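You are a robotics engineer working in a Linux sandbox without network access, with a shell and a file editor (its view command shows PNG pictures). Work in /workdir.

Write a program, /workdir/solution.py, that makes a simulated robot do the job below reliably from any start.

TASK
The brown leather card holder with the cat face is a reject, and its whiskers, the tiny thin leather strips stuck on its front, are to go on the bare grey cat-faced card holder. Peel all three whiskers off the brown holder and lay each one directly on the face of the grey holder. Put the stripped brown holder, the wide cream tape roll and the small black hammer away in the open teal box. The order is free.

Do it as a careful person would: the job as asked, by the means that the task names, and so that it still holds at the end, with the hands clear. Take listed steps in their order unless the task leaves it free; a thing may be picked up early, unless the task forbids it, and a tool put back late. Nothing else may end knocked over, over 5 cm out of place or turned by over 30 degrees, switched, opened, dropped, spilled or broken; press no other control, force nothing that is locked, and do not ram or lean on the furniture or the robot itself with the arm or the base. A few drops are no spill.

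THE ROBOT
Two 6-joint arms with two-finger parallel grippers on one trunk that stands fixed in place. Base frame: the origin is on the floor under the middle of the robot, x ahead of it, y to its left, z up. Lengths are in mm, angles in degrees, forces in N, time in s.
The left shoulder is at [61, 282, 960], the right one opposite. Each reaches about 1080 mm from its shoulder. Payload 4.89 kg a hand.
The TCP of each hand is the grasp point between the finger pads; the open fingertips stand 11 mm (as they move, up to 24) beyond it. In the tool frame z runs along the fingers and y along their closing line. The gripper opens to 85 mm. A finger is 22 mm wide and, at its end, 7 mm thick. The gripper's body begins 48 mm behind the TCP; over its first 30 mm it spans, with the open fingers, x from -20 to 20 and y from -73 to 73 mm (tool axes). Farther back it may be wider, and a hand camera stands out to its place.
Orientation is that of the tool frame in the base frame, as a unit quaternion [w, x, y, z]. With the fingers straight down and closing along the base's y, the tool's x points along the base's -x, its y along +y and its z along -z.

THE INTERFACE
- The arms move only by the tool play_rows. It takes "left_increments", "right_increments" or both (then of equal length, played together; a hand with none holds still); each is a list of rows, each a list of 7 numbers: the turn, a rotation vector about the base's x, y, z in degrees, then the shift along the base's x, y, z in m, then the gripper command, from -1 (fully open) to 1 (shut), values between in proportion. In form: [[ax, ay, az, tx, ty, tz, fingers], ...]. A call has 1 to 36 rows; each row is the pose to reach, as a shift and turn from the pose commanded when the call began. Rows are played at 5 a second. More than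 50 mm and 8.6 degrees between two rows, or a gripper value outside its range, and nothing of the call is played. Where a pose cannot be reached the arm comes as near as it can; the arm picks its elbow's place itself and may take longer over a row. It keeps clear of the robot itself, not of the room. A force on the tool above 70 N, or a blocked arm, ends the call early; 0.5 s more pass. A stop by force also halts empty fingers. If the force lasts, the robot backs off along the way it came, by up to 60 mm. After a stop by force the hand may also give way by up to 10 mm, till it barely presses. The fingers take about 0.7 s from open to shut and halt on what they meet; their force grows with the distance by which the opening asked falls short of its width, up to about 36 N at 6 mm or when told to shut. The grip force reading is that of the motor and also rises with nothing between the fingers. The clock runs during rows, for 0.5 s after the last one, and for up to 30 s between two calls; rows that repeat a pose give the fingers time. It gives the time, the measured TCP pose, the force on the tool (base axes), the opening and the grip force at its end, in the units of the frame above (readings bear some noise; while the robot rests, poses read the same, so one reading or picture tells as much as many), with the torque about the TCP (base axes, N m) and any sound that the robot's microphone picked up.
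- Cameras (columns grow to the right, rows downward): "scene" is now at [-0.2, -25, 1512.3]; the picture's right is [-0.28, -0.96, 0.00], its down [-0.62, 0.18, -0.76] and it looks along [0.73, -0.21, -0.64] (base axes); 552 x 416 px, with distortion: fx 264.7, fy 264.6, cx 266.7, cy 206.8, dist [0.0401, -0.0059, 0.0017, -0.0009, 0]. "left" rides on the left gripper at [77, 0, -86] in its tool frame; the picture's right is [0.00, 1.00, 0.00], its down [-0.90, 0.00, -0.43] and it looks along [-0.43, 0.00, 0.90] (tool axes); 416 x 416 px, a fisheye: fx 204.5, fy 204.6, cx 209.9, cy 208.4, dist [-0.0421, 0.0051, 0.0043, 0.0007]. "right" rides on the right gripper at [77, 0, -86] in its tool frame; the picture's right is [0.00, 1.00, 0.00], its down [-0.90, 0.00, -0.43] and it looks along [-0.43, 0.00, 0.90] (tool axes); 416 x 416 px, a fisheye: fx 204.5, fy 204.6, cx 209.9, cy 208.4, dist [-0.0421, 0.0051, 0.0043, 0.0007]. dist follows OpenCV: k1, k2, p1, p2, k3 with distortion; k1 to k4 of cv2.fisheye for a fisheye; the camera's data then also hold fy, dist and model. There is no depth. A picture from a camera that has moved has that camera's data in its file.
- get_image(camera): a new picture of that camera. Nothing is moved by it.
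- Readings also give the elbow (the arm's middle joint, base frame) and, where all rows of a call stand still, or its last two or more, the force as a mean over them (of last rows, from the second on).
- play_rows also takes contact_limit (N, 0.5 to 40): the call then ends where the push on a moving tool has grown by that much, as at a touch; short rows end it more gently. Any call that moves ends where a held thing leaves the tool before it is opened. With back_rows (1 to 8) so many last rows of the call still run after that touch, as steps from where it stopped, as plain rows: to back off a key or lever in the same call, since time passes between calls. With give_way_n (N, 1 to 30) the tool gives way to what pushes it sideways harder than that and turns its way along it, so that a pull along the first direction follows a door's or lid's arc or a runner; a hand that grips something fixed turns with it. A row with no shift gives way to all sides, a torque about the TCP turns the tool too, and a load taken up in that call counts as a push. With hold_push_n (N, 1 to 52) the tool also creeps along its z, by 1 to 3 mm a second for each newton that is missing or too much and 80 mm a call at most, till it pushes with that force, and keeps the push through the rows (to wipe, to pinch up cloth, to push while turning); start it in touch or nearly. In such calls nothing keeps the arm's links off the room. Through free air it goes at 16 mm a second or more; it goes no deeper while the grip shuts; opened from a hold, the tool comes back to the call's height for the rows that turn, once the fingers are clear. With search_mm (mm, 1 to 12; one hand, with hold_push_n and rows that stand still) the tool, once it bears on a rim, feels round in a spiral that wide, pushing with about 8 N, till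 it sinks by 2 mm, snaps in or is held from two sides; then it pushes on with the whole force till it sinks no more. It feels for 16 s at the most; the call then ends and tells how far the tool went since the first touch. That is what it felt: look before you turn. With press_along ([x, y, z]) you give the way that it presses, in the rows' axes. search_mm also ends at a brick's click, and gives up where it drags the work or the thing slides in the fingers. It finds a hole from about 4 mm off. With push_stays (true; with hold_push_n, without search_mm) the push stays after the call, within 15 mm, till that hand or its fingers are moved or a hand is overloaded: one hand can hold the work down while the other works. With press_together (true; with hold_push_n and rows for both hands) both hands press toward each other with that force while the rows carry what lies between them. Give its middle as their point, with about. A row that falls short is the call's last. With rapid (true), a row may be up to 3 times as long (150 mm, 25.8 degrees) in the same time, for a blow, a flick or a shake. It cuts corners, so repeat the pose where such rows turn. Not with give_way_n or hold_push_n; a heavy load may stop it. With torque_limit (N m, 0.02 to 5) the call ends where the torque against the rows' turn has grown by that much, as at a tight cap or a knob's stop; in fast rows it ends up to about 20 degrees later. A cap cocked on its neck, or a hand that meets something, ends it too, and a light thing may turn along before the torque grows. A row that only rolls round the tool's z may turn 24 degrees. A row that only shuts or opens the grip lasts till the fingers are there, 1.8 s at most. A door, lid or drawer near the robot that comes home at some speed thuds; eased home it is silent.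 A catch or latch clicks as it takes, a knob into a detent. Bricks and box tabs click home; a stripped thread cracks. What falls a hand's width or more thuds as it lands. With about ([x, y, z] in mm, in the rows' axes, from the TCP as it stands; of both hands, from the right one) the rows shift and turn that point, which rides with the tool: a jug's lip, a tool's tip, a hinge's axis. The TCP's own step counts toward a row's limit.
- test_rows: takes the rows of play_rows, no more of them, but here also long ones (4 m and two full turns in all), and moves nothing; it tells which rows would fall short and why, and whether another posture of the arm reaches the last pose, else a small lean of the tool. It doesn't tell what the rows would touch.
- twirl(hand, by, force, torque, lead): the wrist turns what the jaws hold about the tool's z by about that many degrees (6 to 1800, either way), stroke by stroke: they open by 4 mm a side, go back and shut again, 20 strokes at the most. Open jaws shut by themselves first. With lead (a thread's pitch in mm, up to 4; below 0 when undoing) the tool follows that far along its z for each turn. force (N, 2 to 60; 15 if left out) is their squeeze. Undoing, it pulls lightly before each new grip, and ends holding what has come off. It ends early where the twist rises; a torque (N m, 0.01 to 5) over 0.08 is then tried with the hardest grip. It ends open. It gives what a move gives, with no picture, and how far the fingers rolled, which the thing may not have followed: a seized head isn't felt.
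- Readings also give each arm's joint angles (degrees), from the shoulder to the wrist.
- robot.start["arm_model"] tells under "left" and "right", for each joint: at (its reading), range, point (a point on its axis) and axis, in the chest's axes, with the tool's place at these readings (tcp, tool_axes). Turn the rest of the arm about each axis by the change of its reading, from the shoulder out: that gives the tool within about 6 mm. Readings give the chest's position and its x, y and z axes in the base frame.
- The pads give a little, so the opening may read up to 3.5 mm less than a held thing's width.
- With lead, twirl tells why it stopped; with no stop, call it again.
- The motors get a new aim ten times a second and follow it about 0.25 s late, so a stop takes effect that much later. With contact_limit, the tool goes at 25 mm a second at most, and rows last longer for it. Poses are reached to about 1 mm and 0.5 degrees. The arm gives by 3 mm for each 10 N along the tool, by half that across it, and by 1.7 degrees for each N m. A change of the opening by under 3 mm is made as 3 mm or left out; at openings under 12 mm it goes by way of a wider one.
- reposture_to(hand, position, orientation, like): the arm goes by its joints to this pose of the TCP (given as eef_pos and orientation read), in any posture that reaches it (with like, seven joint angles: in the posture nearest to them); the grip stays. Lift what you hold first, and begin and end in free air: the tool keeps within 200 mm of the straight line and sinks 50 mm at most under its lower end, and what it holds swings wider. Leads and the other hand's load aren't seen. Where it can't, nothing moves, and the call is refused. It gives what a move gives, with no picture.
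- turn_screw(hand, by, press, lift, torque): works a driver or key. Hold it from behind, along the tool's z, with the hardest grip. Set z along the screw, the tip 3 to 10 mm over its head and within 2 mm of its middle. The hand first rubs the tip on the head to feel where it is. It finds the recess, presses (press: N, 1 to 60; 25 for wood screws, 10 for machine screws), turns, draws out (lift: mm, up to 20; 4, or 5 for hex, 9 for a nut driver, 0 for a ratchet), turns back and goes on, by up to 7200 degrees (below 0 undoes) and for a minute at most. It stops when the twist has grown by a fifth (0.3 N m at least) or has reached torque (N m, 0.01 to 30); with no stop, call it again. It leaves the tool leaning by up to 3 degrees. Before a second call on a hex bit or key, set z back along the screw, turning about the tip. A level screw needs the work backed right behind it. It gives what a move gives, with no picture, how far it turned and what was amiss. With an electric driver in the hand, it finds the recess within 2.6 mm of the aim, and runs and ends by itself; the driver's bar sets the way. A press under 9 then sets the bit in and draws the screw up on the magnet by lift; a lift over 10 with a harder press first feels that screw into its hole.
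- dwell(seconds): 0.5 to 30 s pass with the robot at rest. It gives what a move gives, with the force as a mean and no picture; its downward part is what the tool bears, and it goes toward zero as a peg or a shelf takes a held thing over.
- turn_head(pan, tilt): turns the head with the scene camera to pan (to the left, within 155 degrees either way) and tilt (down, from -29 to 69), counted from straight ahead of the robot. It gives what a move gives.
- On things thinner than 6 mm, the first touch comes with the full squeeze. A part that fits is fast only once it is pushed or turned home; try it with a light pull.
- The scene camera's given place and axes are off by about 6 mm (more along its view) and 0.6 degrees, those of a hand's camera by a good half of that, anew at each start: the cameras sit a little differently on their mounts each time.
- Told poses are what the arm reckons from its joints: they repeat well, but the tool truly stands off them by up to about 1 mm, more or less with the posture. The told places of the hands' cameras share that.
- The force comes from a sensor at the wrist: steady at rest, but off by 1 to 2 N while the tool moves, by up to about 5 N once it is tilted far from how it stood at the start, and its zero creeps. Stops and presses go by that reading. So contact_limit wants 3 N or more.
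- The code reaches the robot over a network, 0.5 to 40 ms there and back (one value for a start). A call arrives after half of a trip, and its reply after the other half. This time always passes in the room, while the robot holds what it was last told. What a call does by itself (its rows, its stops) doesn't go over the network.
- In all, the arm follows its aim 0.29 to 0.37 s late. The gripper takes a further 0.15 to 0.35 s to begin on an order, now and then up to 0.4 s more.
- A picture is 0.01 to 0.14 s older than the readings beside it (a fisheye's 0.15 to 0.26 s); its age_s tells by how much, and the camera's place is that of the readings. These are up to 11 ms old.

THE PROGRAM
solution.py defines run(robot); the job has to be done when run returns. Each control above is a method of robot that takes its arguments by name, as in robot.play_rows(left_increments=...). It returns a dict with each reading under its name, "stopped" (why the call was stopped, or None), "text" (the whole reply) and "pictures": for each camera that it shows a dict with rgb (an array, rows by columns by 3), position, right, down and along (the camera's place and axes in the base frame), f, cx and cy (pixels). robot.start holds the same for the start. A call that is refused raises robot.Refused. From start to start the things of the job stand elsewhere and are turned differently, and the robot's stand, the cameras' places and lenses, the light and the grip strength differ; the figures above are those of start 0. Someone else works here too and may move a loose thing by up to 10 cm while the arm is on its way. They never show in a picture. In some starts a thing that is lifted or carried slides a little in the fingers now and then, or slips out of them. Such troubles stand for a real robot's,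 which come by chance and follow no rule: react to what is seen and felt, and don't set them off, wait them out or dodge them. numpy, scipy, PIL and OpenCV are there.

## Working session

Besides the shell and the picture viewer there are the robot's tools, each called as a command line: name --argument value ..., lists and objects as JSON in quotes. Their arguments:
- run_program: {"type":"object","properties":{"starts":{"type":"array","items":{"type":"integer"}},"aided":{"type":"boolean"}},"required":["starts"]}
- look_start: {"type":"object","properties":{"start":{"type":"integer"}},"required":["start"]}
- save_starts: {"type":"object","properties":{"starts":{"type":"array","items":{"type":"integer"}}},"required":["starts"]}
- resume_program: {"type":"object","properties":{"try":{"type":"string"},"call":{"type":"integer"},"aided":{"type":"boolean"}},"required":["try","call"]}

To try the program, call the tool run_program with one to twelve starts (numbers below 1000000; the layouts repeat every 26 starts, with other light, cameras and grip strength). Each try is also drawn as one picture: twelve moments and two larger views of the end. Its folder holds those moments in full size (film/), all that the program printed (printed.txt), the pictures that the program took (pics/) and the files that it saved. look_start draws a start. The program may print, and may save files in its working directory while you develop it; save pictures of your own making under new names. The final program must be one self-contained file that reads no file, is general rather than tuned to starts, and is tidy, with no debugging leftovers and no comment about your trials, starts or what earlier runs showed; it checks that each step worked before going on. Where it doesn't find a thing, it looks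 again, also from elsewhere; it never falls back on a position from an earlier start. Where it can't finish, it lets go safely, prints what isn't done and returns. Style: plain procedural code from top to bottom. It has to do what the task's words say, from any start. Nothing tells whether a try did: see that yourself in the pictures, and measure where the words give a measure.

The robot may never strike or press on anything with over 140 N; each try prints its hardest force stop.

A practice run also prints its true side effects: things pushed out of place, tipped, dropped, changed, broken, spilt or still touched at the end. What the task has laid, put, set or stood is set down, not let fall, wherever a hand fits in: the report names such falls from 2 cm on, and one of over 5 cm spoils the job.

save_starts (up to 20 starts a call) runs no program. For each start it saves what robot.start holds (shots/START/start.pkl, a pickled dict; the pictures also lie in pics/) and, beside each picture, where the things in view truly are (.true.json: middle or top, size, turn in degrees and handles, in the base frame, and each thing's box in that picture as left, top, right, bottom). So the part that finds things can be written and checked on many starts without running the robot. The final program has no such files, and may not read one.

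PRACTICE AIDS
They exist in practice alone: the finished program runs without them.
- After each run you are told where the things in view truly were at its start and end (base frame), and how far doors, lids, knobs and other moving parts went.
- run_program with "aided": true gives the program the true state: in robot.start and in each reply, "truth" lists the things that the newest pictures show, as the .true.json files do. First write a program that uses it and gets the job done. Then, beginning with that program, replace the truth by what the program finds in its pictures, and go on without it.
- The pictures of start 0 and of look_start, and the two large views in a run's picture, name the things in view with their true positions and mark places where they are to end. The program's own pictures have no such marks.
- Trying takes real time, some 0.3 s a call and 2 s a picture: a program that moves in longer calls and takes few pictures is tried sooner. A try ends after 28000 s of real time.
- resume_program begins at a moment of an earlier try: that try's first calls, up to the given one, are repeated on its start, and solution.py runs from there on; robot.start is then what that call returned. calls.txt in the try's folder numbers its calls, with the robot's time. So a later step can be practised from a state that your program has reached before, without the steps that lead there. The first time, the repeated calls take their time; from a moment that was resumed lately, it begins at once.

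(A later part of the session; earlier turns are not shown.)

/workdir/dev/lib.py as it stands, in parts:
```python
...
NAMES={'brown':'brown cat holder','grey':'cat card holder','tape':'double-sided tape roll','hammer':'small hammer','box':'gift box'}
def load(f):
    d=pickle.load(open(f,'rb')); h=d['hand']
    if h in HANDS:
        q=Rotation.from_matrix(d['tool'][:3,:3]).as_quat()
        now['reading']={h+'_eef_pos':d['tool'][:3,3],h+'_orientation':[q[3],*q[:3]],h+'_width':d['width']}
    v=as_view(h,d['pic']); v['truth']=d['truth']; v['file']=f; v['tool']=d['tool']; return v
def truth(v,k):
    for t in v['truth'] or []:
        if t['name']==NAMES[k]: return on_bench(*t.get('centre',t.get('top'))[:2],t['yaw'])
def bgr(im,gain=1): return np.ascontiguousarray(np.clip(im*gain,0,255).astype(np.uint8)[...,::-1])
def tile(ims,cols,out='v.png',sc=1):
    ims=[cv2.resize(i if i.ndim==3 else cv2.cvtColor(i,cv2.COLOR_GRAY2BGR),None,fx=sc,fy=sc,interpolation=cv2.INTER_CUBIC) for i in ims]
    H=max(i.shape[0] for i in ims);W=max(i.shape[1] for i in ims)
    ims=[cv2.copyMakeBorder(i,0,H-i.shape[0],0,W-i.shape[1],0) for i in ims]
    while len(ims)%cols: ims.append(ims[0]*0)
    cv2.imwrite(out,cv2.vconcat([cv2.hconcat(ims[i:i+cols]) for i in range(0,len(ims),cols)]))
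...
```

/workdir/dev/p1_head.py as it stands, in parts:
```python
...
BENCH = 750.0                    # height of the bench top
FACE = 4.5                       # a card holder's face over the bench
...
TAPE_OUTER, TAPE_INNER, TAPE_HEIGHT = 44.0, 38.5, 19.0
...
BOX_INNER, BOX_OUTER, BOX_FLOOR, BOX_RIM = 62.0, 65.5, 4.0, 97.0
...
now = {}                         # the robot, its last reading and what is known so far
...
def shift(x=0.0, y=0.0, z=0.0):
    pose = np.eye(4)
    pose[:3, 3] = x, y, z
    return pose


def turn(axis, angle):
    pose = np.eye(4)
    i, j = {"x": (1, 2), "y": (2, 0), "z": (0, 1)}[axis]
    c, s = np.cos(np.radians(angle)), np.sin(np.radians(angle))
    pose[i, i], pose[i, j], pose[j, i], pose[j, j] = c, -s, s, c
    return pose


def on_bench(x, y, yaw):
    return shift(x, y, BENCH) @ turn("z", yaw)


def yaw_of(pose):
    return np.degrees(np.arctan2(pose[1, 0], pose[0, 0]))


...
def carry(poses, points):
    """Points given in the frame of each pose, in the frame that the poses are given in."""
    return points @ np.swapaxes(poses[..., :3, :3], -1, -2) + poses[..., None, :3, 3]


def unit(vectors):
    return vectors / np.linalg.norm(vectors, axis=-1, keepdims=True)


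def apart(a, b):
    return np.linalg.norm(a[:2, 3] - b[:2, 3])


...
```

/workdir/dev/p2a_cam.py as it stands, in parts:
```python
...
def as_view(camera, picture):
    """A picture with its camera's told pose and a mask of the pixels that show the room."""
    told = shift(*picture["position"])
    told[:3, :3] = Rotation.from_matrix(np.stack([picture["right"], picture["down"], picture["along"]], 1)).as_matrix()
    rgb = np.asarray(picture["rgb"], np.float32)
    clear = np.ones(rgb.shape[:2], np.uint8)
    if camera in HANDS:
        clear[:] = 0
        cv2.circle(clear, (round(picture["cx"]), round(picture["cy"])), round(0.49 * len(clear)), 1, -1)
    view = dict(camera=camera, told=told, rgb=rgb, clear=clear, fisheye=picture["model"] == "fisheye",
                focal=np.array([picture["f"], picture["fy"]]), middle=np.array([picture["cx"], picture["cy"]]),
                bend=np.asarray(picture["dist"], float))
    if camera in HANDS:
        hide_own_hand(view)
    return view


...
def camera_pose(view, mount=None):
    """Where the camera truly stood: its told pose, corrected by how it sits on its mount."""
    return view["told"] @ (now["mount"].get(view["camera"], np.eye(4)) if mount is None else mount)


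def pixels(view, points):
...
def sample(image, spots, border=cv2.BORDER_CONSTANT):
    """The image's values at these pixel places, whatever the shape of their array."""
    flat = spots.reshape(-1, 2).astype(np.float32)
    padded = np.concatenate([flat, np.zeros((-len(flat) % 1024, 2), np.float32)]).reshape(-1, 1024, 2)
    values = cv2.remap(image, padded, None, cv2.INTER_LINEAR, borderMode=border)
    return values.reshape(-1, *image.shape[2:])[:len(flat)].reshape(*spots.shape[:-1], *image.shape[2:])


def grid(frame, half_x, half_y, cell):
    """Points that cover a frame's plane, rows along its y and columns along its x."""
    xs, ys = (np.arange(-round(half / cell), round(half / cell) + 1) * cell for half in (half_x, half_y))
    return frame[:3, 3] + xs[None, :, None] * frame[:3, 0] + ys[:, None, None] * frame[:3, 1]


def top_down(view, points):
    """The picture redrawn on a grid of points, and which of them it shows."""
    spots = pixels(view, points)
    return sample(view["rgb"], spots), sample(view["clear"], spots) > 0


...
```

View /workdir/v.png

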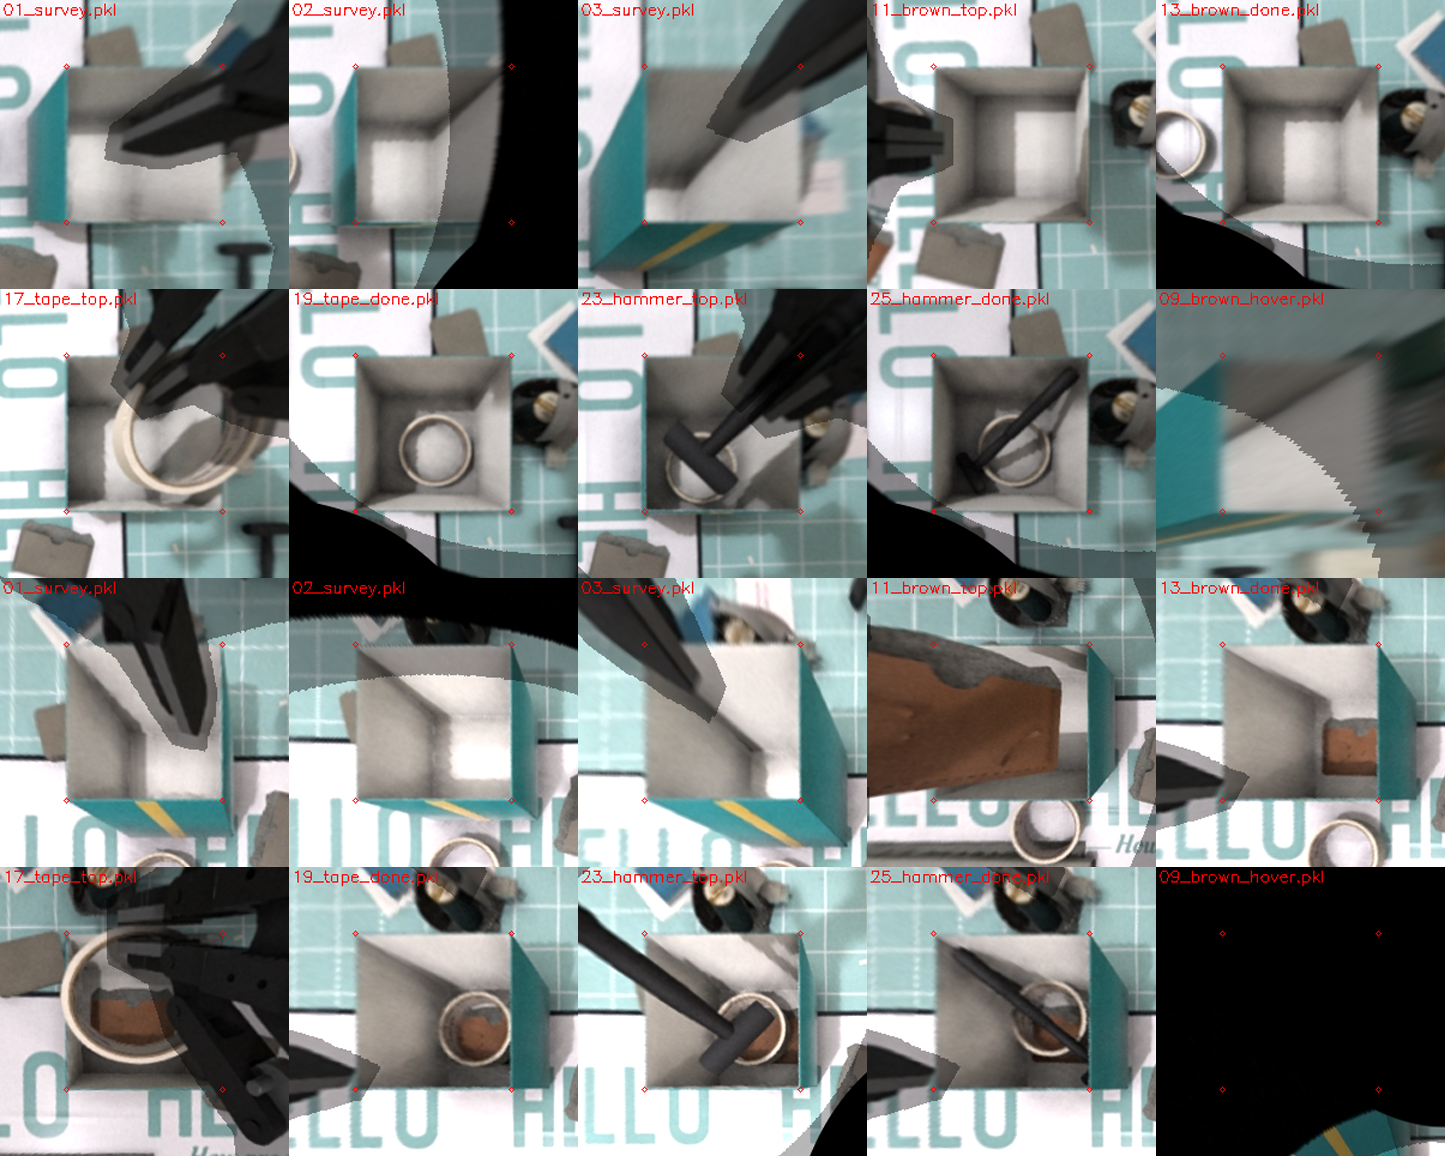

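```bash
cd /workdir; cat > dev/p2b_find.py <<'E'


# ---------------------------------------------------------------- finding things by their outlines

def outline(corners, cue, closed=True):
    """Points along an anticlockwise outline, as rows of place, outward normal and colour cue."""
    corners = np.array(corners, float)
    rows = []
    for a, b in zip(corners, np.roll(corners, -1, 0) if closed else corners[1:]):
        count, along = max(round(np.linalg.norm(b - a) / 3.0), 1), unit(b - a)
        rows += [(*(a + (b - a) * (i + 0.5) / count), along[1], -along[0], *cue) for i in range(count)]
    return np.array(rows)


def circle(radius):
    angles = np.radians(np.arange(0.0, 360.0, 7.5))
    return radius * np.stack([np.cos(angles), np.sin(angles)], 1)


def mirrored(corners):
    return corners + [(-x, y) for x, y in corners[::-1]]


# A cue weighs the logarithms of red, green and blue; it is higher inside the outline than outside.
REDDER, DULLER, DARKER = (6.5, -6.5, 0.0), (2.7, -4.0, -1.4), (-0.7, -0.7, -0.7)
CREAMIER, LESS_TEAL = (11.0, 0.0, -8.5), (12.0, -6.0, -6.0)
POCKET = mirrored([(50, -36.5), (50, 22), (10, 21), (7, 14.5), (2, 12.5)])
EARS = mirrored([(50, 22), (50, 27), (39, 37), (28, 33), (12, 36)])

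# For each thing: the height of its outline, the turn after which it looks the same, and the outline.
SHAPES = {
    "brown holder": (2.5, 360, np.r_[outline(POCKET, REDDER), outline(EARS, DULLER, closed=False)]),
    "grey holder": (2.5, 360, outline([(50, -36.5)] + EARS + [(-50, -36.5)], DULLER)),
    "tape roll": (TAPE_HEIGHT, 1, np.r_[outline(circle(TAPE_OUTER), CREAMIER), outline(circle(TAPE_INNER)[::-1], CREAMIER)]),
    "hammer": (8.0, 360, outline([(-80, -27.5), (-63, -27.5), (-63, -6), (79, -7), (79, 7), (-63, 6), (-63, 27.5),
                                  (-80, 27.5)], DARKER)),
    "box": (BOX_RIM, 90, outline(mirrored([(63, -63), (63, 63)]), LESS_TEAL)),
}


def likely_poses(view, name, centre, radius):
    """The few poses around a centre at which the thing's outline matches the picture's edges best."""
    height, symmetry, rows = SHAPES[name]
    size = np.abs(rows[:, :2]).max() + 12.0
    cell = max(1.5, (camera_pose(view)[2, 3] - BENCH - height) / 130.0)
    points = grid(shift(*centre[:2], BENCH + height), radius + size, radius + size, cell)
    level, seen = top_down(view, points, "level")
    cues, kinds = np.unique(rows[:, 4:], axis=0, return_inverse=True)
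    slopes = []
    for cue in cues:
        smooth = cv2.GaussianBlur(level @ cue.astype(np.float32), (0, 0), 1.3)
        slope = -4.0 * np.array(np.gradient(smooth)[::-1])
        steep = np.hypot(*slope) + 1e-6
        slopes += list(slope * seen * np.tanh(steep) / steep)
    maps = np.float32(slopes + [seen])
    half = int(np.hypot(rows[:, 0], rows[:, 1]).max() / cell) + 2
    best, best_yaw = np.full(seen.shape, -1.0), np.zeros(seen.shape)
    for yaw in np.arange(0.0, symmetry, 5.0):
        spin = turn("z", yaw)[:2, :2]
        (x, y), normals = np.round(spin @ rows[:, :2].T / cell).astype(int) + half, spin @ rows[:, 2:4].T
        kernels = np.zeros((len(maps), 2 * half + 1, 2 * half + 1), np.float32)
        for layer, weight in ((2 * kinds.ravel(), normals[0]), (2 * kinds.ravel() + 1, normals[1]), (-1, 1.0)):
            np.add.at(kernels, (layer, y, x), weight)
        *matches, count = [cv2.filter2D(m, -1, k, borderType=cv2.BORDER_CONSTANT) for m, k in zip(maps, kernels)]
        score = sum(matches) / np.maximum(count, 0.7 * len(rows))
        best_yaw[score > best] = yaw
        best = np.maximum(best, score)
    best[np.linalg.norm(points[..., :2] - centre[:2], axis=-1) > radius] = -1.0
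    poses = []
    for _ in range(4):
        y, x = np.unravel_index(np.argmax(best), best.shape)
        poses.append(on_bench(*points[y, x, :2], best_yaw[y, x]))
        cv2.circle(best, (int(x), int(y)), round(14 / cell), -1.0, -1)
    return poses


def fit_outline(view, name, pose):
    """Slides and turns the outline onto the picture's edges; gives the pose and how well they match (0 to 1)."""
    height, symmetry, rows = SHAPES[name]
    offsets = np.arange(-60, 61) * 0.25
    span = round((1.2 + 0.005 * np.linalg.norm(camera_pose(view)[:3, 3] - pose[:3, 3])) / 0.25)
    lever = np.radians(rows[:, 0] * rows[:, 3] - rows[:, 1] * rows[:, 2])
    for pace in (1.0, 0.5, 0.2):
        across = rows[:, None, :2] + offsets[:, None] * rows[:, None, 2:4]
        level, seen = top_down(view, carry(pose, np.insert(across, 2, height, axis=-1)), "level")
        profile = np.sum(level * rows[:, None, 4:], -1)
        steps = (np.roll(profile, span, 1) - np.roll(profile, -span, 1)) * np.roll(seen, span, 1) * np.roll(seen, -span, 1)
        steps[:, :span] = steps[:, -span:] = 0.0
        paces = pace * np.arange(-6, 7)
        moves = np.array(list(itertools.product(paces, paces, 0.8 * paces if symmetry > 1 else [0.0])))
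        slid = np.clip(np.round(moves @ np.c_[rows[:, 2:4], lever].T / 0.25).astype(int) + 60, 0, 120)
        met = steps[np.arange(len(rows)), slid]
        best = np.argmax(np.sum(met / (2.0 + np.abs(met)), 1))
        pose = pose @ shift(*moves[best, :2]) @ turn("z", moves[best, 2])
    return pose, np.sum(np.tanh(met[best])) / max(seen[:, 60].sum(), 0.7 * len(rows))


def redness(view, pose, x, y, z):
    """The logarithm of red over green at these places on a thing."""
    level, seen = top_down(view, carry(pose, np.array(list(itertools.product(x, y, [z])))), "level")
    return (level[:, 0] - level[:, 1])[seen]
E
python3 - <<'E'
s=open('/workdir/dev/p2a_cam.py').read()
s=s.replace('''def top_down(view, points):
    """The picture redrawn on a grid of points, and which of them it shows."""
    spots = pixels(view, points)
    return sample(view["rgb"], spots), sample(view["clear"], spots) > 0
''','''def top_down(view, points, layer="rgb"):
    """The picture redrawn on a grid of points, and which of them it shows."""
    spots = pixels(view, points)
    return sample(view[layer], spots), sample(view["clear"], spots) > 0
''')
s=s.replace('''    view = dict(camera=camera, told=told, rgb=rgb, clear=clear,''','''    view = dict(camera=camera, told=told, rgb=rgb, level=cv2.GaussianBlur(np.log(rgb + 6.0), (0, 0), 0.6), clear=clear,''')
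open('/workdir/dev/p2a_cam.py','w').write(s)
E
cat >> dev/lib.py <<'E'
FULL={'brown':'brown holder','grey':'grey holder','tape':'tape roll','hammer':'hammer','box':'box'}
def err(p,T,name):
    sym=SHAPES[name][1]
    return apart(p,T), 0 if sym==1 else (yaw_of(p)-yaw_of(T)+sym/2)%sym-sym/2
E
cat > dev/t_find.py <<'E'
exec(open('/workdir/dev/lib.py').read())
for run in ('007_start8','007_start20'):
    now['mount']=pickle.load(open(f'runs/{run}/mount.pk','rb'))
    V=[load(f) for f in sorted(glob.glob(f'runs/{run}/*.pkl'))]
    T={}
    for v in V:
        for k in NAMES:
            t=truth(v,k)
            if t is not None: T[k]=t
        if any(w in v['file'] for w in('lift','_in')): continue
        e=camera_pose(v)[:3,3]; s=v['file'].split('/')[-1][:-4].ljust(15)
        t0=time.time()
        for k,n in FULL.items():
            R=[fit_outline(v,n,p) for p in likely_poses(v,n,e,1.2*(e[2]-BENCH)+40)]
            good=[(q,*err(p,T[k],n)) for p,q in R if k in T and err(p,T[k],n)[0]<8]
            bad=[q for p,q in R if not(k in T and err(p,T[k],n)[0]<8)]
            s+=' |%s '%k[:2]+('%.2f %3.1f %4.0f'%max(good) if good else ' '*13)+' (%.2f)'%max(bad+[0])
        print(s,'%.1f'%(time.time()-t0))
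E
python3 dev/t_find.py
```

```text
Still running in the background as job /tmp/bash_jobs.1000/c8b476e44508 (pid 1938).
```

```bash
cat /tmp/bash_jobs.1000/c8b476e44508/stdout /tmp/bash_jobs.1000/c8b476e44508/stderr; top -bn1 | head -12
```

```text
top - 09:34:48 up  1:23,  0 users,  load average: 1.05, 0.98, 0.56
Tasks: 82 total, 2 running, 80 sleep, 0 d-sleep, 0 stopped, 0 zombie
%Cpu(s): 50.0 us,  0.0 sy,  0.0 ni, 50.0 id,  0.0 wa,  0.0 hi,  0.0 si,  0.0 st 
MiB Mem :   3984.7 total,   3551.7 free,    494.9 used,    121.2 buff/cache     
MiB Swap:      0.0 total,      0.0 free,      0.0 used.   3489.9 avail Mem 

  PID USER      PR  NI    VIRT    RES    SHR S  %CPU  %MEM     TIME+ COMMAND
 1944 agent     20   0  780228 312980  55968 R  98.8   7.7  10:11.20 python3.13
    1 root      10 -10   67344  13032   9956 S   0.0   0.3   0:19.59 process_a+
    2 root      20   0       0      0      0 S   0.0   0.0   0:00.00 kthreadd
    3 root      20   0       0      0      0 S   0.0   0.0   0:00.00 pool_work+
    4 root       0 -20       0      0      0 I   0.0   0.0   0:00.00 kworker/R+
```

```bash
kill -- -$(cat /tmp/bash_jobs.1000/c8b476e44508/pid); cd /workdir; cat > dev/t_prof.py <<'E'
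exec(open('/workdir/dev/lib.py').read())
import cProfile,pstats
now['mount']=pickle.load(open(f'runs/007_start8/mount.pk','rb'))
v=load('runs/007_start8/01_survey.pkl'); e=camera_pose(v)[:3,3]
cProfile.run("R=[fit_outline(v,'brown holder',p) for p in likely_poses(v,'brown holder',e,370)]",'/tmp/p')
pstats.Stats('/tmp/p').sort_stats('tottime').print_stats(6)
print([(q,err(p,truth(v,'brown'),'brown holder')) for p,q in R])
E
timeout 200 python3 dev/t_prof.py
```

```text
Fri Dec 25 09:35:02 2026    /tmp/p

         4567 function calls in 5.028 seconds

   Ordered by: internal time
   List reduced from 121 to 6 due to restriction <6>

   ncalls  tottime  percall  cumtime  percall filename:lineno(function)
      360    4.697    0.013    4.697    0.013 {filter2D}
        1    0.104    0.104    4.890    4.890 <string>:41(likely_poses)
        4    0.064    0.016    0.134    0.034 <string>:77(fit_outline)
       13    0.035    0.003    0.038    0.003 <string>:42(pixels)
       72    0.033    0.000    0.033    0.000 {built-in method builtins.sum}
       36    0.011    0.000    0.011    0.000 {method 'reduce' of 'numpy.ufunc' objects}


[(np.float64(0.91420548990019), (np.float64(1.3028296766724554), np.float64(0.1599999999999966))), (np.float64(0.6072677786486715), (np.float64(14.515692542043816), np.float64(-179.44))), (np.float64(0.4663689831525196), (np.float64(226.46430458945161), np.float64(-90.08000000000001))), (np.float64(0.8300843663379978), (np.float64(2.613889858682062), np.float64(0.6399999999999864)))]
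```

```bash
cd /workdir; python3 - <<'E'
s=open('/workdir/dev/p2b_find.py').read()
a=s.index('def likely_poses'); b=s.index('def fit_outline')
s=s[:a]+'''def likely_poses(view, name, centre, radius):
    """The few poses around a centre at which the thing's outline matches the picture's edges best."""
    height, symmetry, rows = SHAPES[name]
    rows = rows[::2]
    cell = max(1.5, (camera_pose(view)[2, 3] - BENCH - height) / 120.0)
    rim, side = int(np.hypot(rows[:, 0], rows[:, 1]).max() / cell) + 1, 2 * int(radius / cell) + 1
    points = grid(shift(*centre[:2], BENCH + height), *[(side // 2 + rim) * cell] * 2, cell)
    level, seen = top_down(view, points, "level")
    cues, kinds = np.unique(rows[:, 4:], axis=0, return_inverse=True)
    facing = {}
    for kind, cue in enumerate(cues.astype(np.float32)):
        down_y, down_x = np.gradient(-4.0 * cv2.GaussianBlur(level @ cue, (0, 0), 1.3))
        steep = np.hypot(down_x, down_y) + 1e-6
        for way, (x, y) in enumerate(circle(1.0)[::2].astype(np.float32)):
            facing[kind, way] = np.where(seen, (x * down_x + y * down_y) * np.tanh(steep) / steep, np.float32(0.3))
    best, best_yaw = np.full((side, side), -np.inf), np.zeros((side, side))
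    for yaw in np.arange(0.0, symmetry, 5.0):
        spots = np.round(rows[:, :2] @ turn("z", yaw)[:2, :2].T / cell).astype(int) + rim
        ways = np.round((np.degrees(np.arctan2(rows[:, 3], rows[:, 2])) + yaw) / 15.0).astype(int) % 24
        score = np.zeros((side, side), np.float32)
        for (x, y), kind, way in zip(spots, kinds.ravel(), ways):
            score += facing[kind, way][y:y + side, x:x + side]
        best_yaw[score > best] = yaw
        best = np.maximum(best, score)
    poses = []
    for _ in range(4):
        y, x = np.unravel_index(np.argmax(best), best.shape)
        poses.append(on_bench(*points[y + rim, x + rim, :2], best_yaw[y, x]))
        cv2.circle(best, (int(x), int(y)), round(20 / cell), -len(rows), -1)
    return poses


'''+s[b:]
open('/workdir/dev/p2b_find.py','w').write(s)
E
timeout 200 python3 dev/t_prof.py | head -14; timeout 500 python3 -u dev/t_find.py
```

```text
Fri Dec 25 09:35:24 2026    /tmp/p

         4197 function calls in 0.911 seconds

   Ordered by: internal time
   List reduced from 119 to 6 due to restriction <6>

   ncalls  tottime  percall  cumtime  percall filename:lineno(function)
        1    0.595    0.595    0.660    0.660 <string>:41(likely_poses)
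        4    0.117    0.029    0.243    0.061 <string>:73(fit_outline)
       13    0.053    0.004    0.058    0.004 <string>:42(pixels)
       84    0.022    0.000    0.022    0.000 {built-in method numpy.array}
      156    0.014    0.000    0.014    0.000 {method 'round' of 'numpy.ndarray' objects}
       26    0.013    0.000    0.013    0.000 {remap}
01_survey       |br 0.91 1.3    0 (0.61) |gr 0.93 0.5    0 (0.93) |ta 0.89 0.3    0 (0.12) |ha 0.86 0.6   -0 (0.65) |bo 0.83 2.0   -0 (0.57) 2.9
02_survey       |br 0.91 1.5    0 (0.60) |gr 0.94 0.4    0 (0.94) |ta 0.88 0.3    0 (0.08) |ha               (0.57) |bo 0.67 2.1   -1 (0.63) 2.4
03_survey       |br 0.92 1.3    0 (0.64) |gr 0.93 0.6    0 (0.94) |ta 0.78 1.3    0 (0.16) |ha 0.69 1.9    2 (0.61) |bo 0.73 2.0   -0 (0.52) 2.9
04_close90      |br 0.80 0.4    0 (0.52) |gr               (0.93) |ta               (0.24) |ha               (0.37) |bo               (0.00) 1.5
05_close0       |br 0.89 0.9   -0 (0.65) |gr               (0.90) |ta               (0.09) |ha               (0.47) |bo               (0.00) 1.5
06_close180     |br 0.89 1.0    1 (0.52) |gr               (0.92) |ta               (0.12) |ha               (0.44) |bo               (0.00) 1.5
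07_close-90     |br 0.89 1.1    0 (0.60) |gr               (0.91) |ta               (0.15) |ha               (0.44) |bo               (0.00) 1.6
08_brown_view   |br 0.93 0.9    0 (0.60) |gr 0.63 2.2    0 (0.94) |ta 0.82 1.2    0 (0.16) |ha               (0.77) |bo               (0.53) 2.4
09_brown_hover  |br 0.93 0.8    0 (0.60) |gr 0.89 1.6    0 (0.93) |ta 0.66 2.7    0 (0.15) |ha               (0.47) |bo               (0.65) 2.7
11_brown_top    |br 0.38 1.7   -1 (0.42) |gr 0.86 1.0    1 (0.58) |ta               (0.22) |ha 0.89 1.6   -1 (0.67) |bo 0.91 1.5   -1 (0.57) 2.7
13_brown_done   |br               (0.37) |gr               (0.61) |ta 0.74 0.1    0 (0.14) |ha 0.55 1.8    2 (0.66) |bo 0.91 0.6   -0 (0.47) 2.7
14_tape_view    |br 0.90 1.0   -0 (0.66) |gr 0.59 2.5    0 (0.93) |ta 0.92 0.3    0 (0.16) |ha               (0.57) |bo 0.48 3.3   -1 (0.43) 2.4
15_tape_hover   |br 0.94 0.6   -0 (0.63) |gr 0.76 1.7    1 (0.94) |ta 0.87 0.8    0 (0.04) |ha               (0.39) |bo               (0.44) 2.2
17_tape_top     |br 0.72 1.4   -1 (0.43) |gr 0.92 0.8   -0 (0.65) |ta               (0.11) |ha 0.86 0.4    0 (0.64) |bo 0.80 0.6   -0 (0.52) 2.5
19_tape_done    |br               (0.37) |gr               (0.60) |ta 0.90 0.7    0 (0.13) |ha 0.57 0.4    0 (0.57) |bo 0.92 0.7   -0 (0.49) 2.2
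20_hammer_view  |br               (0.41) |gr 0.72 4.5    1 (0.60) |ta               (0.11) |ha 0.94 0.7    0 (0.77) |bo               (0.53) 2.2
21_hammer_hover |br               (0.40) |gr 0.73 4.5    0 (0.54) |ta               (0.23) |ha 0.94 0.3    0 (0.63) |bo               (0.54) 2.2
23_hammer_top   |br               (0.43) |gr 0.91 0.7   -0 (0.61) |ta 0.51 1.7    0 (0.16) |ha               (0.52) |bo 0.88 0.5   -0 (0.58) 2.3
25_hammer_done  |br               (0.37) |gr               (0.64) |ta 0.79 1.1    0 (0.11) |ha               (0.61) |bo 0.92 1.0   -0 (0.50) 2.3
01_survey       |br 0.93 0.7    0 (0.61) |gr 0.94 1.4   -0 (0.93) |ta 0.88 0.8    0 (0.14) |ha               (0.75) |bo 0.83 1.0    0 (0.55) 2.2
02_survey       |br 0.93 0.8   -0 (0.60) |gr 0.95 1.3   -0 (0.93) |ta 0.83 1.0    0 (0.08) |ha               (0.61) |bo 0.75 2.5   -0 (0.65) 2.3
03_survey       |br 0.92 0.7    0 (0.65) |gr 0.94 1.2   -0 (0.94) |ta 0.76 1.9    0 (0.19) |ha 0.73 6.3   -1 (0.45) |bo 0.71 1.3    0 (0.56) 2.2
04_close90      |br 0.78 0.9    0 (0.51) |gr               (0.93) |ta               (0.26) |ha               (0.45) |bo               (0.00) 1.3
05_close0       |br 0.89 0.1   -0 (0.64) |gr               (0.90) |ta               (0.12) |ha               (0.53) |bo               (0.00) 1.4
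06_close180     |br 0.90 0.8    0 (0.45) |gr               (0.92) |ta               (0.07) |ha               (0.50) |bo               (0.00) 1.4
07_close-90     |br 0.89 0.6    0 (0.60) |gr               (0.90) |ta               (0.14) |ha               (0.46) |bo               (0.00) 1.3
08_brown_view   |br 0.94 0.6   -0 (0.61) |gr 0.69 3.1    1 (0.94) |ta 0.86 2.5    0 (0.19) |ha               (0.81) |bo               (0.43) 2.2
09_brown_hover  |br 0.93 0.7    0 (0.59) |gr 0.93 2.0    0 (0.92) |ta 0.78 2.5    0 (0.11) |ha               (0.52) |bo               (0.42) 2.2
11_brown_top    |br               (0.48) |gr 0.62 1.2   -0 (0.58) |ta 0.65 1.3    0 (0.33) |ha               (0.51) |bo 0.69 0.9   -0 (0.56) 2.2
13_brown_done   |br 0.53 3.8    1 (0.50) |gr 0.94 0.9   -0 (0.80) |ta 0.85 1.2    0 (0.12) |ha 0.82 1.5    0 (0.61) |bo 0.92 1.6    0 (0.66) 2.2
14_tape_view    |br               (0.58) |gr 0.94 1.2    0 (0.77) |ta 0.94 0.4    0 (0.08) |ha               (0.68) |bo 0.41 1.1    1 (0.32) 2.3
15_tape_hover   |br 0.89 3.4    0 (0.57) |gr 0.75 0.7   -1 (0.93) |ta 0.86 0.9    0 (0.19) |ha               (0.59) |bo 0.85 0.5    0 (0.55) 2.2
17_tape_top     |br 0.68 2.5    4 (0.46) |gr               (0.72) |ta               (0.25) |ha               (0.68) |bo 0.72 1.0   -0 (0.58) 2.1
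19_tape_done    |br               (0.46) |gr 0.94 1.0   -0 (0.70) |ta 0.53 7.7    0 (0.11) |ha 0.83 1.9    0 (0.57) |bo 0.91 1.7    0 (0.68) 2.5
20_hammer_view  |br               (0.43) |gr 0.89 2.3   -0 (0.52) |ta               (0.16) |ha 0.96 1.1    0 (0.66) |bo               (0.60) 2.1
21_hammer_hover |br               (0.49) |gr               (0.67) |ta               (0.09) |ha 0.96 0.8    0 (0.79) |bo               (0.48) 2.3
23_hammer_top   |br 0.45 7.7   -2 (0.51) |gr               (0.72) |ta 0.42 6.7    0 (0.22) |ha               (0.59) |bo 0.86 1.4    0 (0.55) 2.2
25_hammer_done  |br               (0.47) |gr 0.94 0.8   -0 (0.70) |ta               (0.53) |ha               (0.65) |bo 0.90 2.0    0 (0.71) 2.0
```

```bash
cd /workdir; python3 - <<'E'
s=open('/workdir/dev/p2b_find.py').read()
a=s.index('def fit_outline')
s=s[:a]+'''def fit_outline(view, name, pose):
    """Slides and turns the outline onto the picture's edges.

    Gives the pose, how well the edges match as a whole (up to 1), and how well their poorest stretch does.
    """
    height, symmetry, rows = SHAPES[name]
    offsets = np.arange(-60, 61) * 0.25
    span = round((1.2 + 0.005 * np.linalg.norm(camera_pose(view)[:3, 3] - pose[:3, 3])) / 0.25)
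    lever = np.radians(rows[:, 0] * rows[:, 3] - rows[:, 1] * rows[:, 2])
    across = np.insert(rows[:, None, :2] + offsets[:, None] * rows[:, None, 2:4], 2, height, axis=-1)
    for pace in (2.0, 0.7, 0.25):
        level, seen = top_down(view, carry(pose, across), "level")
        profile = np.sum(level * rows[:, None, 4:], -1)
        seen = np.roll(seen, span, 1) & np.roll(seen, -span, 1)
        steps = seen * (np.roll(profile, span, 1) - np.roll(profile, -span, 1))
        steps[:, :span] = steps[:, -span:] = 0.0
        paces = pace * np.arange(-3, 4)
        moves = np.array(list(itertools.product(paces, paces, 0.8 * paces if symmetry > 1 else [0.0])))
        slid = np.clip(np.round(moves @ np.c_[rows[:, 2:4], lever].T / 0.25).astype(int) + 60, 0, 120)
        met = steps[np.arange(len(rows)), slid]
        best = np.argmax(np.sum(met / (2.0 + np.abs(met)), 1))
        pose = pose @ shift(*moves[best, :2]) @ turn("z", moves[best, 2])
    match, seen = np.tanh(met[best]), seen[np.arange(len(rows)), slid[best]]
    stretches = [np.mean(m[s]) for m, s in zip(np.array_split(match, 14), np.array_split(seen, 14)) if s.mean() > 0.5]
    whole = match.sum() / max(seen.sum(), 0.7 * len(rows))
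    if name.endswith("holder") and whole > 0.4 and is_brown(view, pose) != (name == "brown holder"):
        whole = 0.0
    return pose, whole, min(stretches, default=0.0)


def is_brown(view, pose):
    level, seen = top_down(view, grid(pose @ shift(0.0, -8.0, FACE), 44, 20, 4.0), "level")
    return seen.any() and np.median((level[..., 0] - level[..., 1])[seen]) > 0.22
'''
open('/workdir/dev/p2b_find.py','w').write(s)
s=open('/workdir/dev/t_find.py').read()
a=s.index('            good=');b=s.index('        print(s')
s=s[:a]+'''            good=[(q,w,*err(p,T[k],n)) for p,q,w in R if k in T and err(p,T[k],n)[0]<8]
            bad=[(q,w) for p,q,w in R if not(k in T and err(p,T[k],n)[0]<8)]
            s+='|%s '%k[:2]+('%2.0f/%3.0f %3.1f %3.0f'%(max(good)[0]*100,max(good)[1]*100,*max(good)[2:]) if good else ' '*14)+' (%2.0f/%3.0f)'%tuple(100*np.array(max(bad+[(0,0)],key=lambda b:b[0]+b[1]/2)))
'''+s[b:]
open('/workdir/dev/t_find.py','w').write(s)
E
timeout 500 python3 -u dev/t_find.py
```

```text
01_survey      |br 91/ 69 1.4   0 (61/-10)|gr 93/ 85 0.5   0 (40/ 85)|ta 90/ 73 0.2   0 ( 9/ 93)|ha 88/ 73 0.8  -0 (59/ 14)|bo 83/ 28 1.8   0 (57/ -1) 1.9
02_survey      |br 91/ 71 1.6   0 (60/-10)|gr 94/ 86 0.2   0 (59/  8)|ta 88/ 64 0.3   0 ( 7/ 59)|ha                (52/  9)|bo 67/ 69 2.3  -1 (63/ -4) 2.1
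03_survey      |br 93/ 89 1.2   0 (63/ -1)|gr 93/ 84 0.5   0 (58/  0)|ta 78/ 51 1.3   0 ( 7/ 92)|ha 69/ 62 1.6   2 (62/ 47)|bo 73/  4 2.0  -1 (46/ 80) 1.9
04_close90     |br 80/ 20 0.5   0 (51/-11)|gr                (42/ 75)|ta                ( 9/ 77)|ha                (38/ -4)|bo                ( 0/  0) 0.8
05_close0      |br 89/ 52 0.9   0 (65/  2)|gr                (40/ 12)|ta                ( 6/ 55)|ha                (49/ 14)|bo                ( 0/  0) 0.9
06_close180    |br 89/ 61 0.8   0 (53/  1)|gr                (41/  9)|ta                ( 6/ 90)|ha                (43/ 12)|bo                ( 0/  0) 0.9
07_close-90    |br 88/ 57 1.0   0 (60/-11)|gr                ( 0/ 44)|ta                ( 6/ 57)|ha                (45/  4)|bo                ( 0/  0) 0.8
08_brown_view  |br 93/ 79 0.7   0 (58/-18)|gr 63/ 87 2.1   1 (46/ -8)|ta 82/ 80 1.4   0 ( 9/ 94)|ha                (77/ 70)|bo                (21/100) 1.9
09_brown_hover |br 93/ 69 0.8  -0 (61/ -6)|gr 89/ 78 1.8   0 ( 0/ 56)|ta 65/ -2 2.8   0 (15/ -7)|ha                (41/ 76)|bo                (65/  4) 1.7
11_brown_top   |br 38/ 81 2.7  -3 (30/ 17)|gr 86/ 29 0.8   1 (58/ 21)|ta                ( 9/ 83)|ha 91/ 70 1.0  -0 (64/ 19)|bo 90/ 55 1.4  -0 (57/  4) 1.7
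13_brown_done  |br                (37/  1)|gr                (61/-21)|ta 75/ 64 0.2   0 ( 8/ 82)|ha 55/ 72 1.2   1 (68/ 46)|bo 93/ 69 0.7  -0 (47/ 90) 1.8
14_tape_view   |br 91/ 88 1.0   0 (67/  1)|gr 59/ 86 2.3   0 (53/ 17)|ta 92/ 78 0.4   0 ( 5/ 83)|ha                (56/  1)|bo 48/ 88 3.2  -1 (36/ 45) 1.6
15_tape_hover  |br 94/ 91 0.6  -0 (63/  0)|gr 76/ 83 1.8   1 (54/ -4)|ta 88/ 72 0.9   0 ( 4/ 38)|ha                (40/ -1)|bo                (40/ 50) 1.5
17_tape_top    |br 72/ 85 2.1  -1 (42/  4)|gr 92/ 84 0.9   0 (65/ 31)|ta                (10/100)|ha 86/ 69 0.6   0 (65/ 71)|bo 81/  1 0.2   0 (52/ 89) 1.7
19_tape_done   |br                (37/ -2)|gr                (52/  1)|ta 90/ 74 0.7   0 (14/ 20)|ha 57/ 71 0.3   1 (57/  2)|bo 93/ 68 0.8  -0 (48/ 46) 1.8
20_hammer_view |br                (22/ 77)|gr 72/ 90 4.6   1 (61/ -0)|ta                (11/100)|ha 94/ 85 0.8   0 (77/ -4)|bo                (52/ 91) 2.4
21_hammer_hover|br                (23/ 76)|gr 73/ 88 4.4  -1 (54/  4)|ta                (17/ 81)|ha 95/ 90 0.4   0 (57/ 67)|bo                (42/ 97) 2.4
23_hammer_top  |br                (35/  6)|gr 93/ 85 0.5  -0 (60/  7)|ta 50/-49 1.4   0 ( 9/ 83)|ha                (49/  3)|bo 89/ 65 0.4  -0 (56/ 87) 1.7
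25_hammer_done |br                (38/  2)|gr                (64/-16)|ta 79/ 36 1.1   0 ( 8/ 83)|ha                (60/ 15)|bo 93/ 65 1.3  -0 (46/ 91) 1.8
01_survey      |br 93/ 73 0.8   0 (61/-15)|gr 94/ 85 1.6   0 (64/ 10)|ta 89/ 68 0.7   0 (13/ 97)|ha                (77/  1)|bo 84/ 58 1.1   0 (47/ 26) 1.8
02_survey      |br 93/ 77 0.7   0 (60/-11)|gr 95/ 85 1.4  -0 (46/  1)|ta 83/ 62 1.0   0 ( 7/ 62)|ha                (63/ 22)|bo 75/ 38 2.3  -0 (65/ -3) 1.9
03_survey      |br 94/ 89 0.7  -0 (65/  1)|gr 94/ 83 1.2   0 (56/-24)|ta 76/ 42 1.9   0 ( 9/ 80)|ha 73/ 44 6.5  -1 (49/ -1)|bo 70/-32 1.1   0 (56/ 57) 1.7
04_close90     |br 79/ 14 0.6   0 (51/-10)|gr                (51/ 75)|ta                (24/  8)|ha                (46/ 13)|bo                ( 0/  0) 0.7
05_close0      |br 89/ 49 0.0  -0 (64/  0)|gr                (40/  7)|ta                (12/ 41)|ha                (54/ -1)|bo                ( 0/  0) 0.8
06_close180    |br 91/ 59 0.6   0 (46/ 12)|gr                (39/ -5)|ta                ( 7/ 62)|ha                (51/ 17)|bo                ( 0/  0) 0.9
07_close-90    |br 89/ 54 0.7  -0 (60/-12)|gr                (51/  6)|ta                (14/ 39)|ha                (47/  7)|bo                ( 0/  0) 0.8
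08_brown_view  |br 94/ 77 0.6  -0 (60/-14)|gr 69/ 88 3.2  -0 (54/ -2)|ta 89/ 79 2.5   0 (14/ 38)|ha                (83/ 62)|bo                (43/ -6) 1.7
09_brown_hover |br 93/ 70 0.7   0 (58/-11)|gr 93/ 86 2.0   0 (43/-23)|ta 78/ 31 2.5   0 (12/ 15)|ha                (50/ 65)|bo                (42/ 10) 1.7
11_brown_top   |br                (39/ -7)|gr 62/ 88 1.3  -0 (58/  9)|ta 65/ -2 1.4   0 (14/ 44)|ha                (53/ -1)|bo 68/-37 1.2  -0 (40/ 48) 1.6
13_brown_done  |br 53/-49 3.7   0 (50/ -5)|gr 94/ 86 0.8   0 (72/ 33)|ta 85/ 74 1.4   0 (11/ 60)|ha 82/ 47 1.5   0 (61/ -4)|bo 92/ 51 1.6   0 (71/ 19) 1.7
14_tape_view   |br                (59/ 57)|gr 94/ 81 1.2   0 (47/ -7)|ta 94/ 80 0.5   0 ( 7/ 77)|ha                (67/ 58)|bo 41/ 98 1.3   1 (32/ 85) 1.6
15_tape_hover  |br 88/ 69 3.2   0 (57/-21)|gr 75/-27 0.9  -1 (65/ 17)|ta 86/ 81 0.5   0 ( 9/ 89)|ha                (59/ 29)|bo 86/ -2 0.5   0 (33/ 99) 1.7
17_tape_top    |br 67/  3 2.3   3 (45/  2)|gr                (60/ 15)|ta                (10/ 91)|ha                (69/ -3)|bo 73/ 92 0.7  -0 (56/ 80) 1.6
19_tape_done   |br                (40/ 17)|gr 94/ 87 0.9   0 (70/ 31)|ta 53/-97 7.5   0 ( 8/ 62)|ha 82/ 54 2.0   0 (57/ 16)|bo 91/ 53 1.5   0 (70/ 17) 1.6
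20_hammer_view |br                (33/ -0)|gr 89/ 73 2.4  -0 (48/ 84)|ta                ( 5/ 78)|ha 96/ 89 1.0   0 (66/  1)|bo                (39/ 98) 1.6
21_hammer_hover|br                ( 0/  5)|gr                (67/ 49)|ta                ( 5/ 74)|ha 97/ 93 0.9   0 (79/ 69)|bo                (29/100) 1.7
23_hammer_top  |br  0/ -4 7.3  -2 (22/ 89)|gr                (71/ 11)|ta 41/-83 6.6   0 ( 7/ 87)|ha                (59/ 16)|bo 86/ 33 1.1   0 (34/ 91) 1.7
25_hammer_done |br                ( 0/ 22)|gr 94/ 87 0.8   0 (71/ -6)|ta                (53/  6)|ha                (65/ -3)|bo 90/ 51 1.7   0 (67/  1) 1.8
```

```bash
cd /workdir; cat > dev/t_wh.py <<'E'
exec(open('/workdir/dev/lib.py').read())
ims=[]
for run in ('007_start8','007_start20'):
    now['mount']=pickle.load(open(f'runs/{run}/mount.pk','rb'))
    V=[load(f) for f in sorted(glob.glob(f'runs/{run}/0[4-7]*.pkl'))]
    a=[];b=[]
    for v in V:
        P,q,w=fit_outline(v,'brown holder',truth(v,'brown'))
        lev,seen=top_down(v,grid(P@shift(0,-8,FACE+0.5),52,31,0.4),'level')
        im,_=top_down(v,grid(P@shift(0,-8,FACE+0.5),52,31,0.4))
        g=cv2.GaussianBlur(lev[...,0]*0.6+lev[...,1]*0.4,(0,0),0.8)
        bh=cv2.morphologyEx(g,cv2.MORPH_BLACKHAT,cv2.getStructuringElement(cv2.MORPH_ELLIPSE,(9,9)))
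        a.append(bgr(im,1.8)[::-1]); b.append(np.clip(bh*900,0,255).astype(np.uint8)[::-1])
    ims+=a+b
    for t in V[0]['truth']:
        if 'whisk' in t['name']: 
            print(t, (np.linalg.inv(truth(V[0],'brown'))@np.r_[t['centre'],1])[:3])
tile(ims,4,sc=1.5)
E
python3 dev/t_wh.py
```

```text
{'name': 'crooked brown whisker', 'centre': [544.0, 11.0, 756.0], 'size': [26.0, 5.0, 3.0], 'yaw': 3.0, 'tilt': 0, 'foot_top_z': [754.0, 758.0]} [ 26.87 -18.38   6.  ]
{'name': 'brown whisker', 'centre': [522.0, 63.0, 756.0], 'size': [26.0, 5.0, 3.0], 'yaw': -67.0, 'tilt': 0, 'foot_top_z': [754.0, 758.0]} [-25.46   2.83   6.  ]
{'name': 'brown whisker', 'centre': [508.0, 49.0, 756.0], 'size': [26.0, 5.0, 3.0], 'yaw': 157.0, 'tilt': 0, 'foot_top_z': [754.0, 758.0]} [-25.46 -16.97   6.  ]
{'name': 'crooked brown whisker', 'centre': [721.0, 47.0, 756.0], 'size': [26.0, 5.0, 3.0], 'yaw': 3.0, 'tilt': 0, 'foot_top_z': [754.0, 758.0]} [ 26.87 -18.38   6.  ]
{'name': 'brown whisker', 'centre': [699.0, 98.0, 756.0], 'size': [26.0, 5.0, 3.0], 'yaw': -67.0, 'tilt': 0, 'foot_top_z': [754.0, 758.0]} [-24.75   2.12   6.  ]
{'name': 'brown whisker', 'centre': [685.0, 84.0, 756.0], 'size': [26.0, 5.0, 3.0], 'yaw': 157.0, 'tilt': 0, 'foot_top_z': [754.0, 758.0]} [-24.75 -17.68   6.  ]
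```

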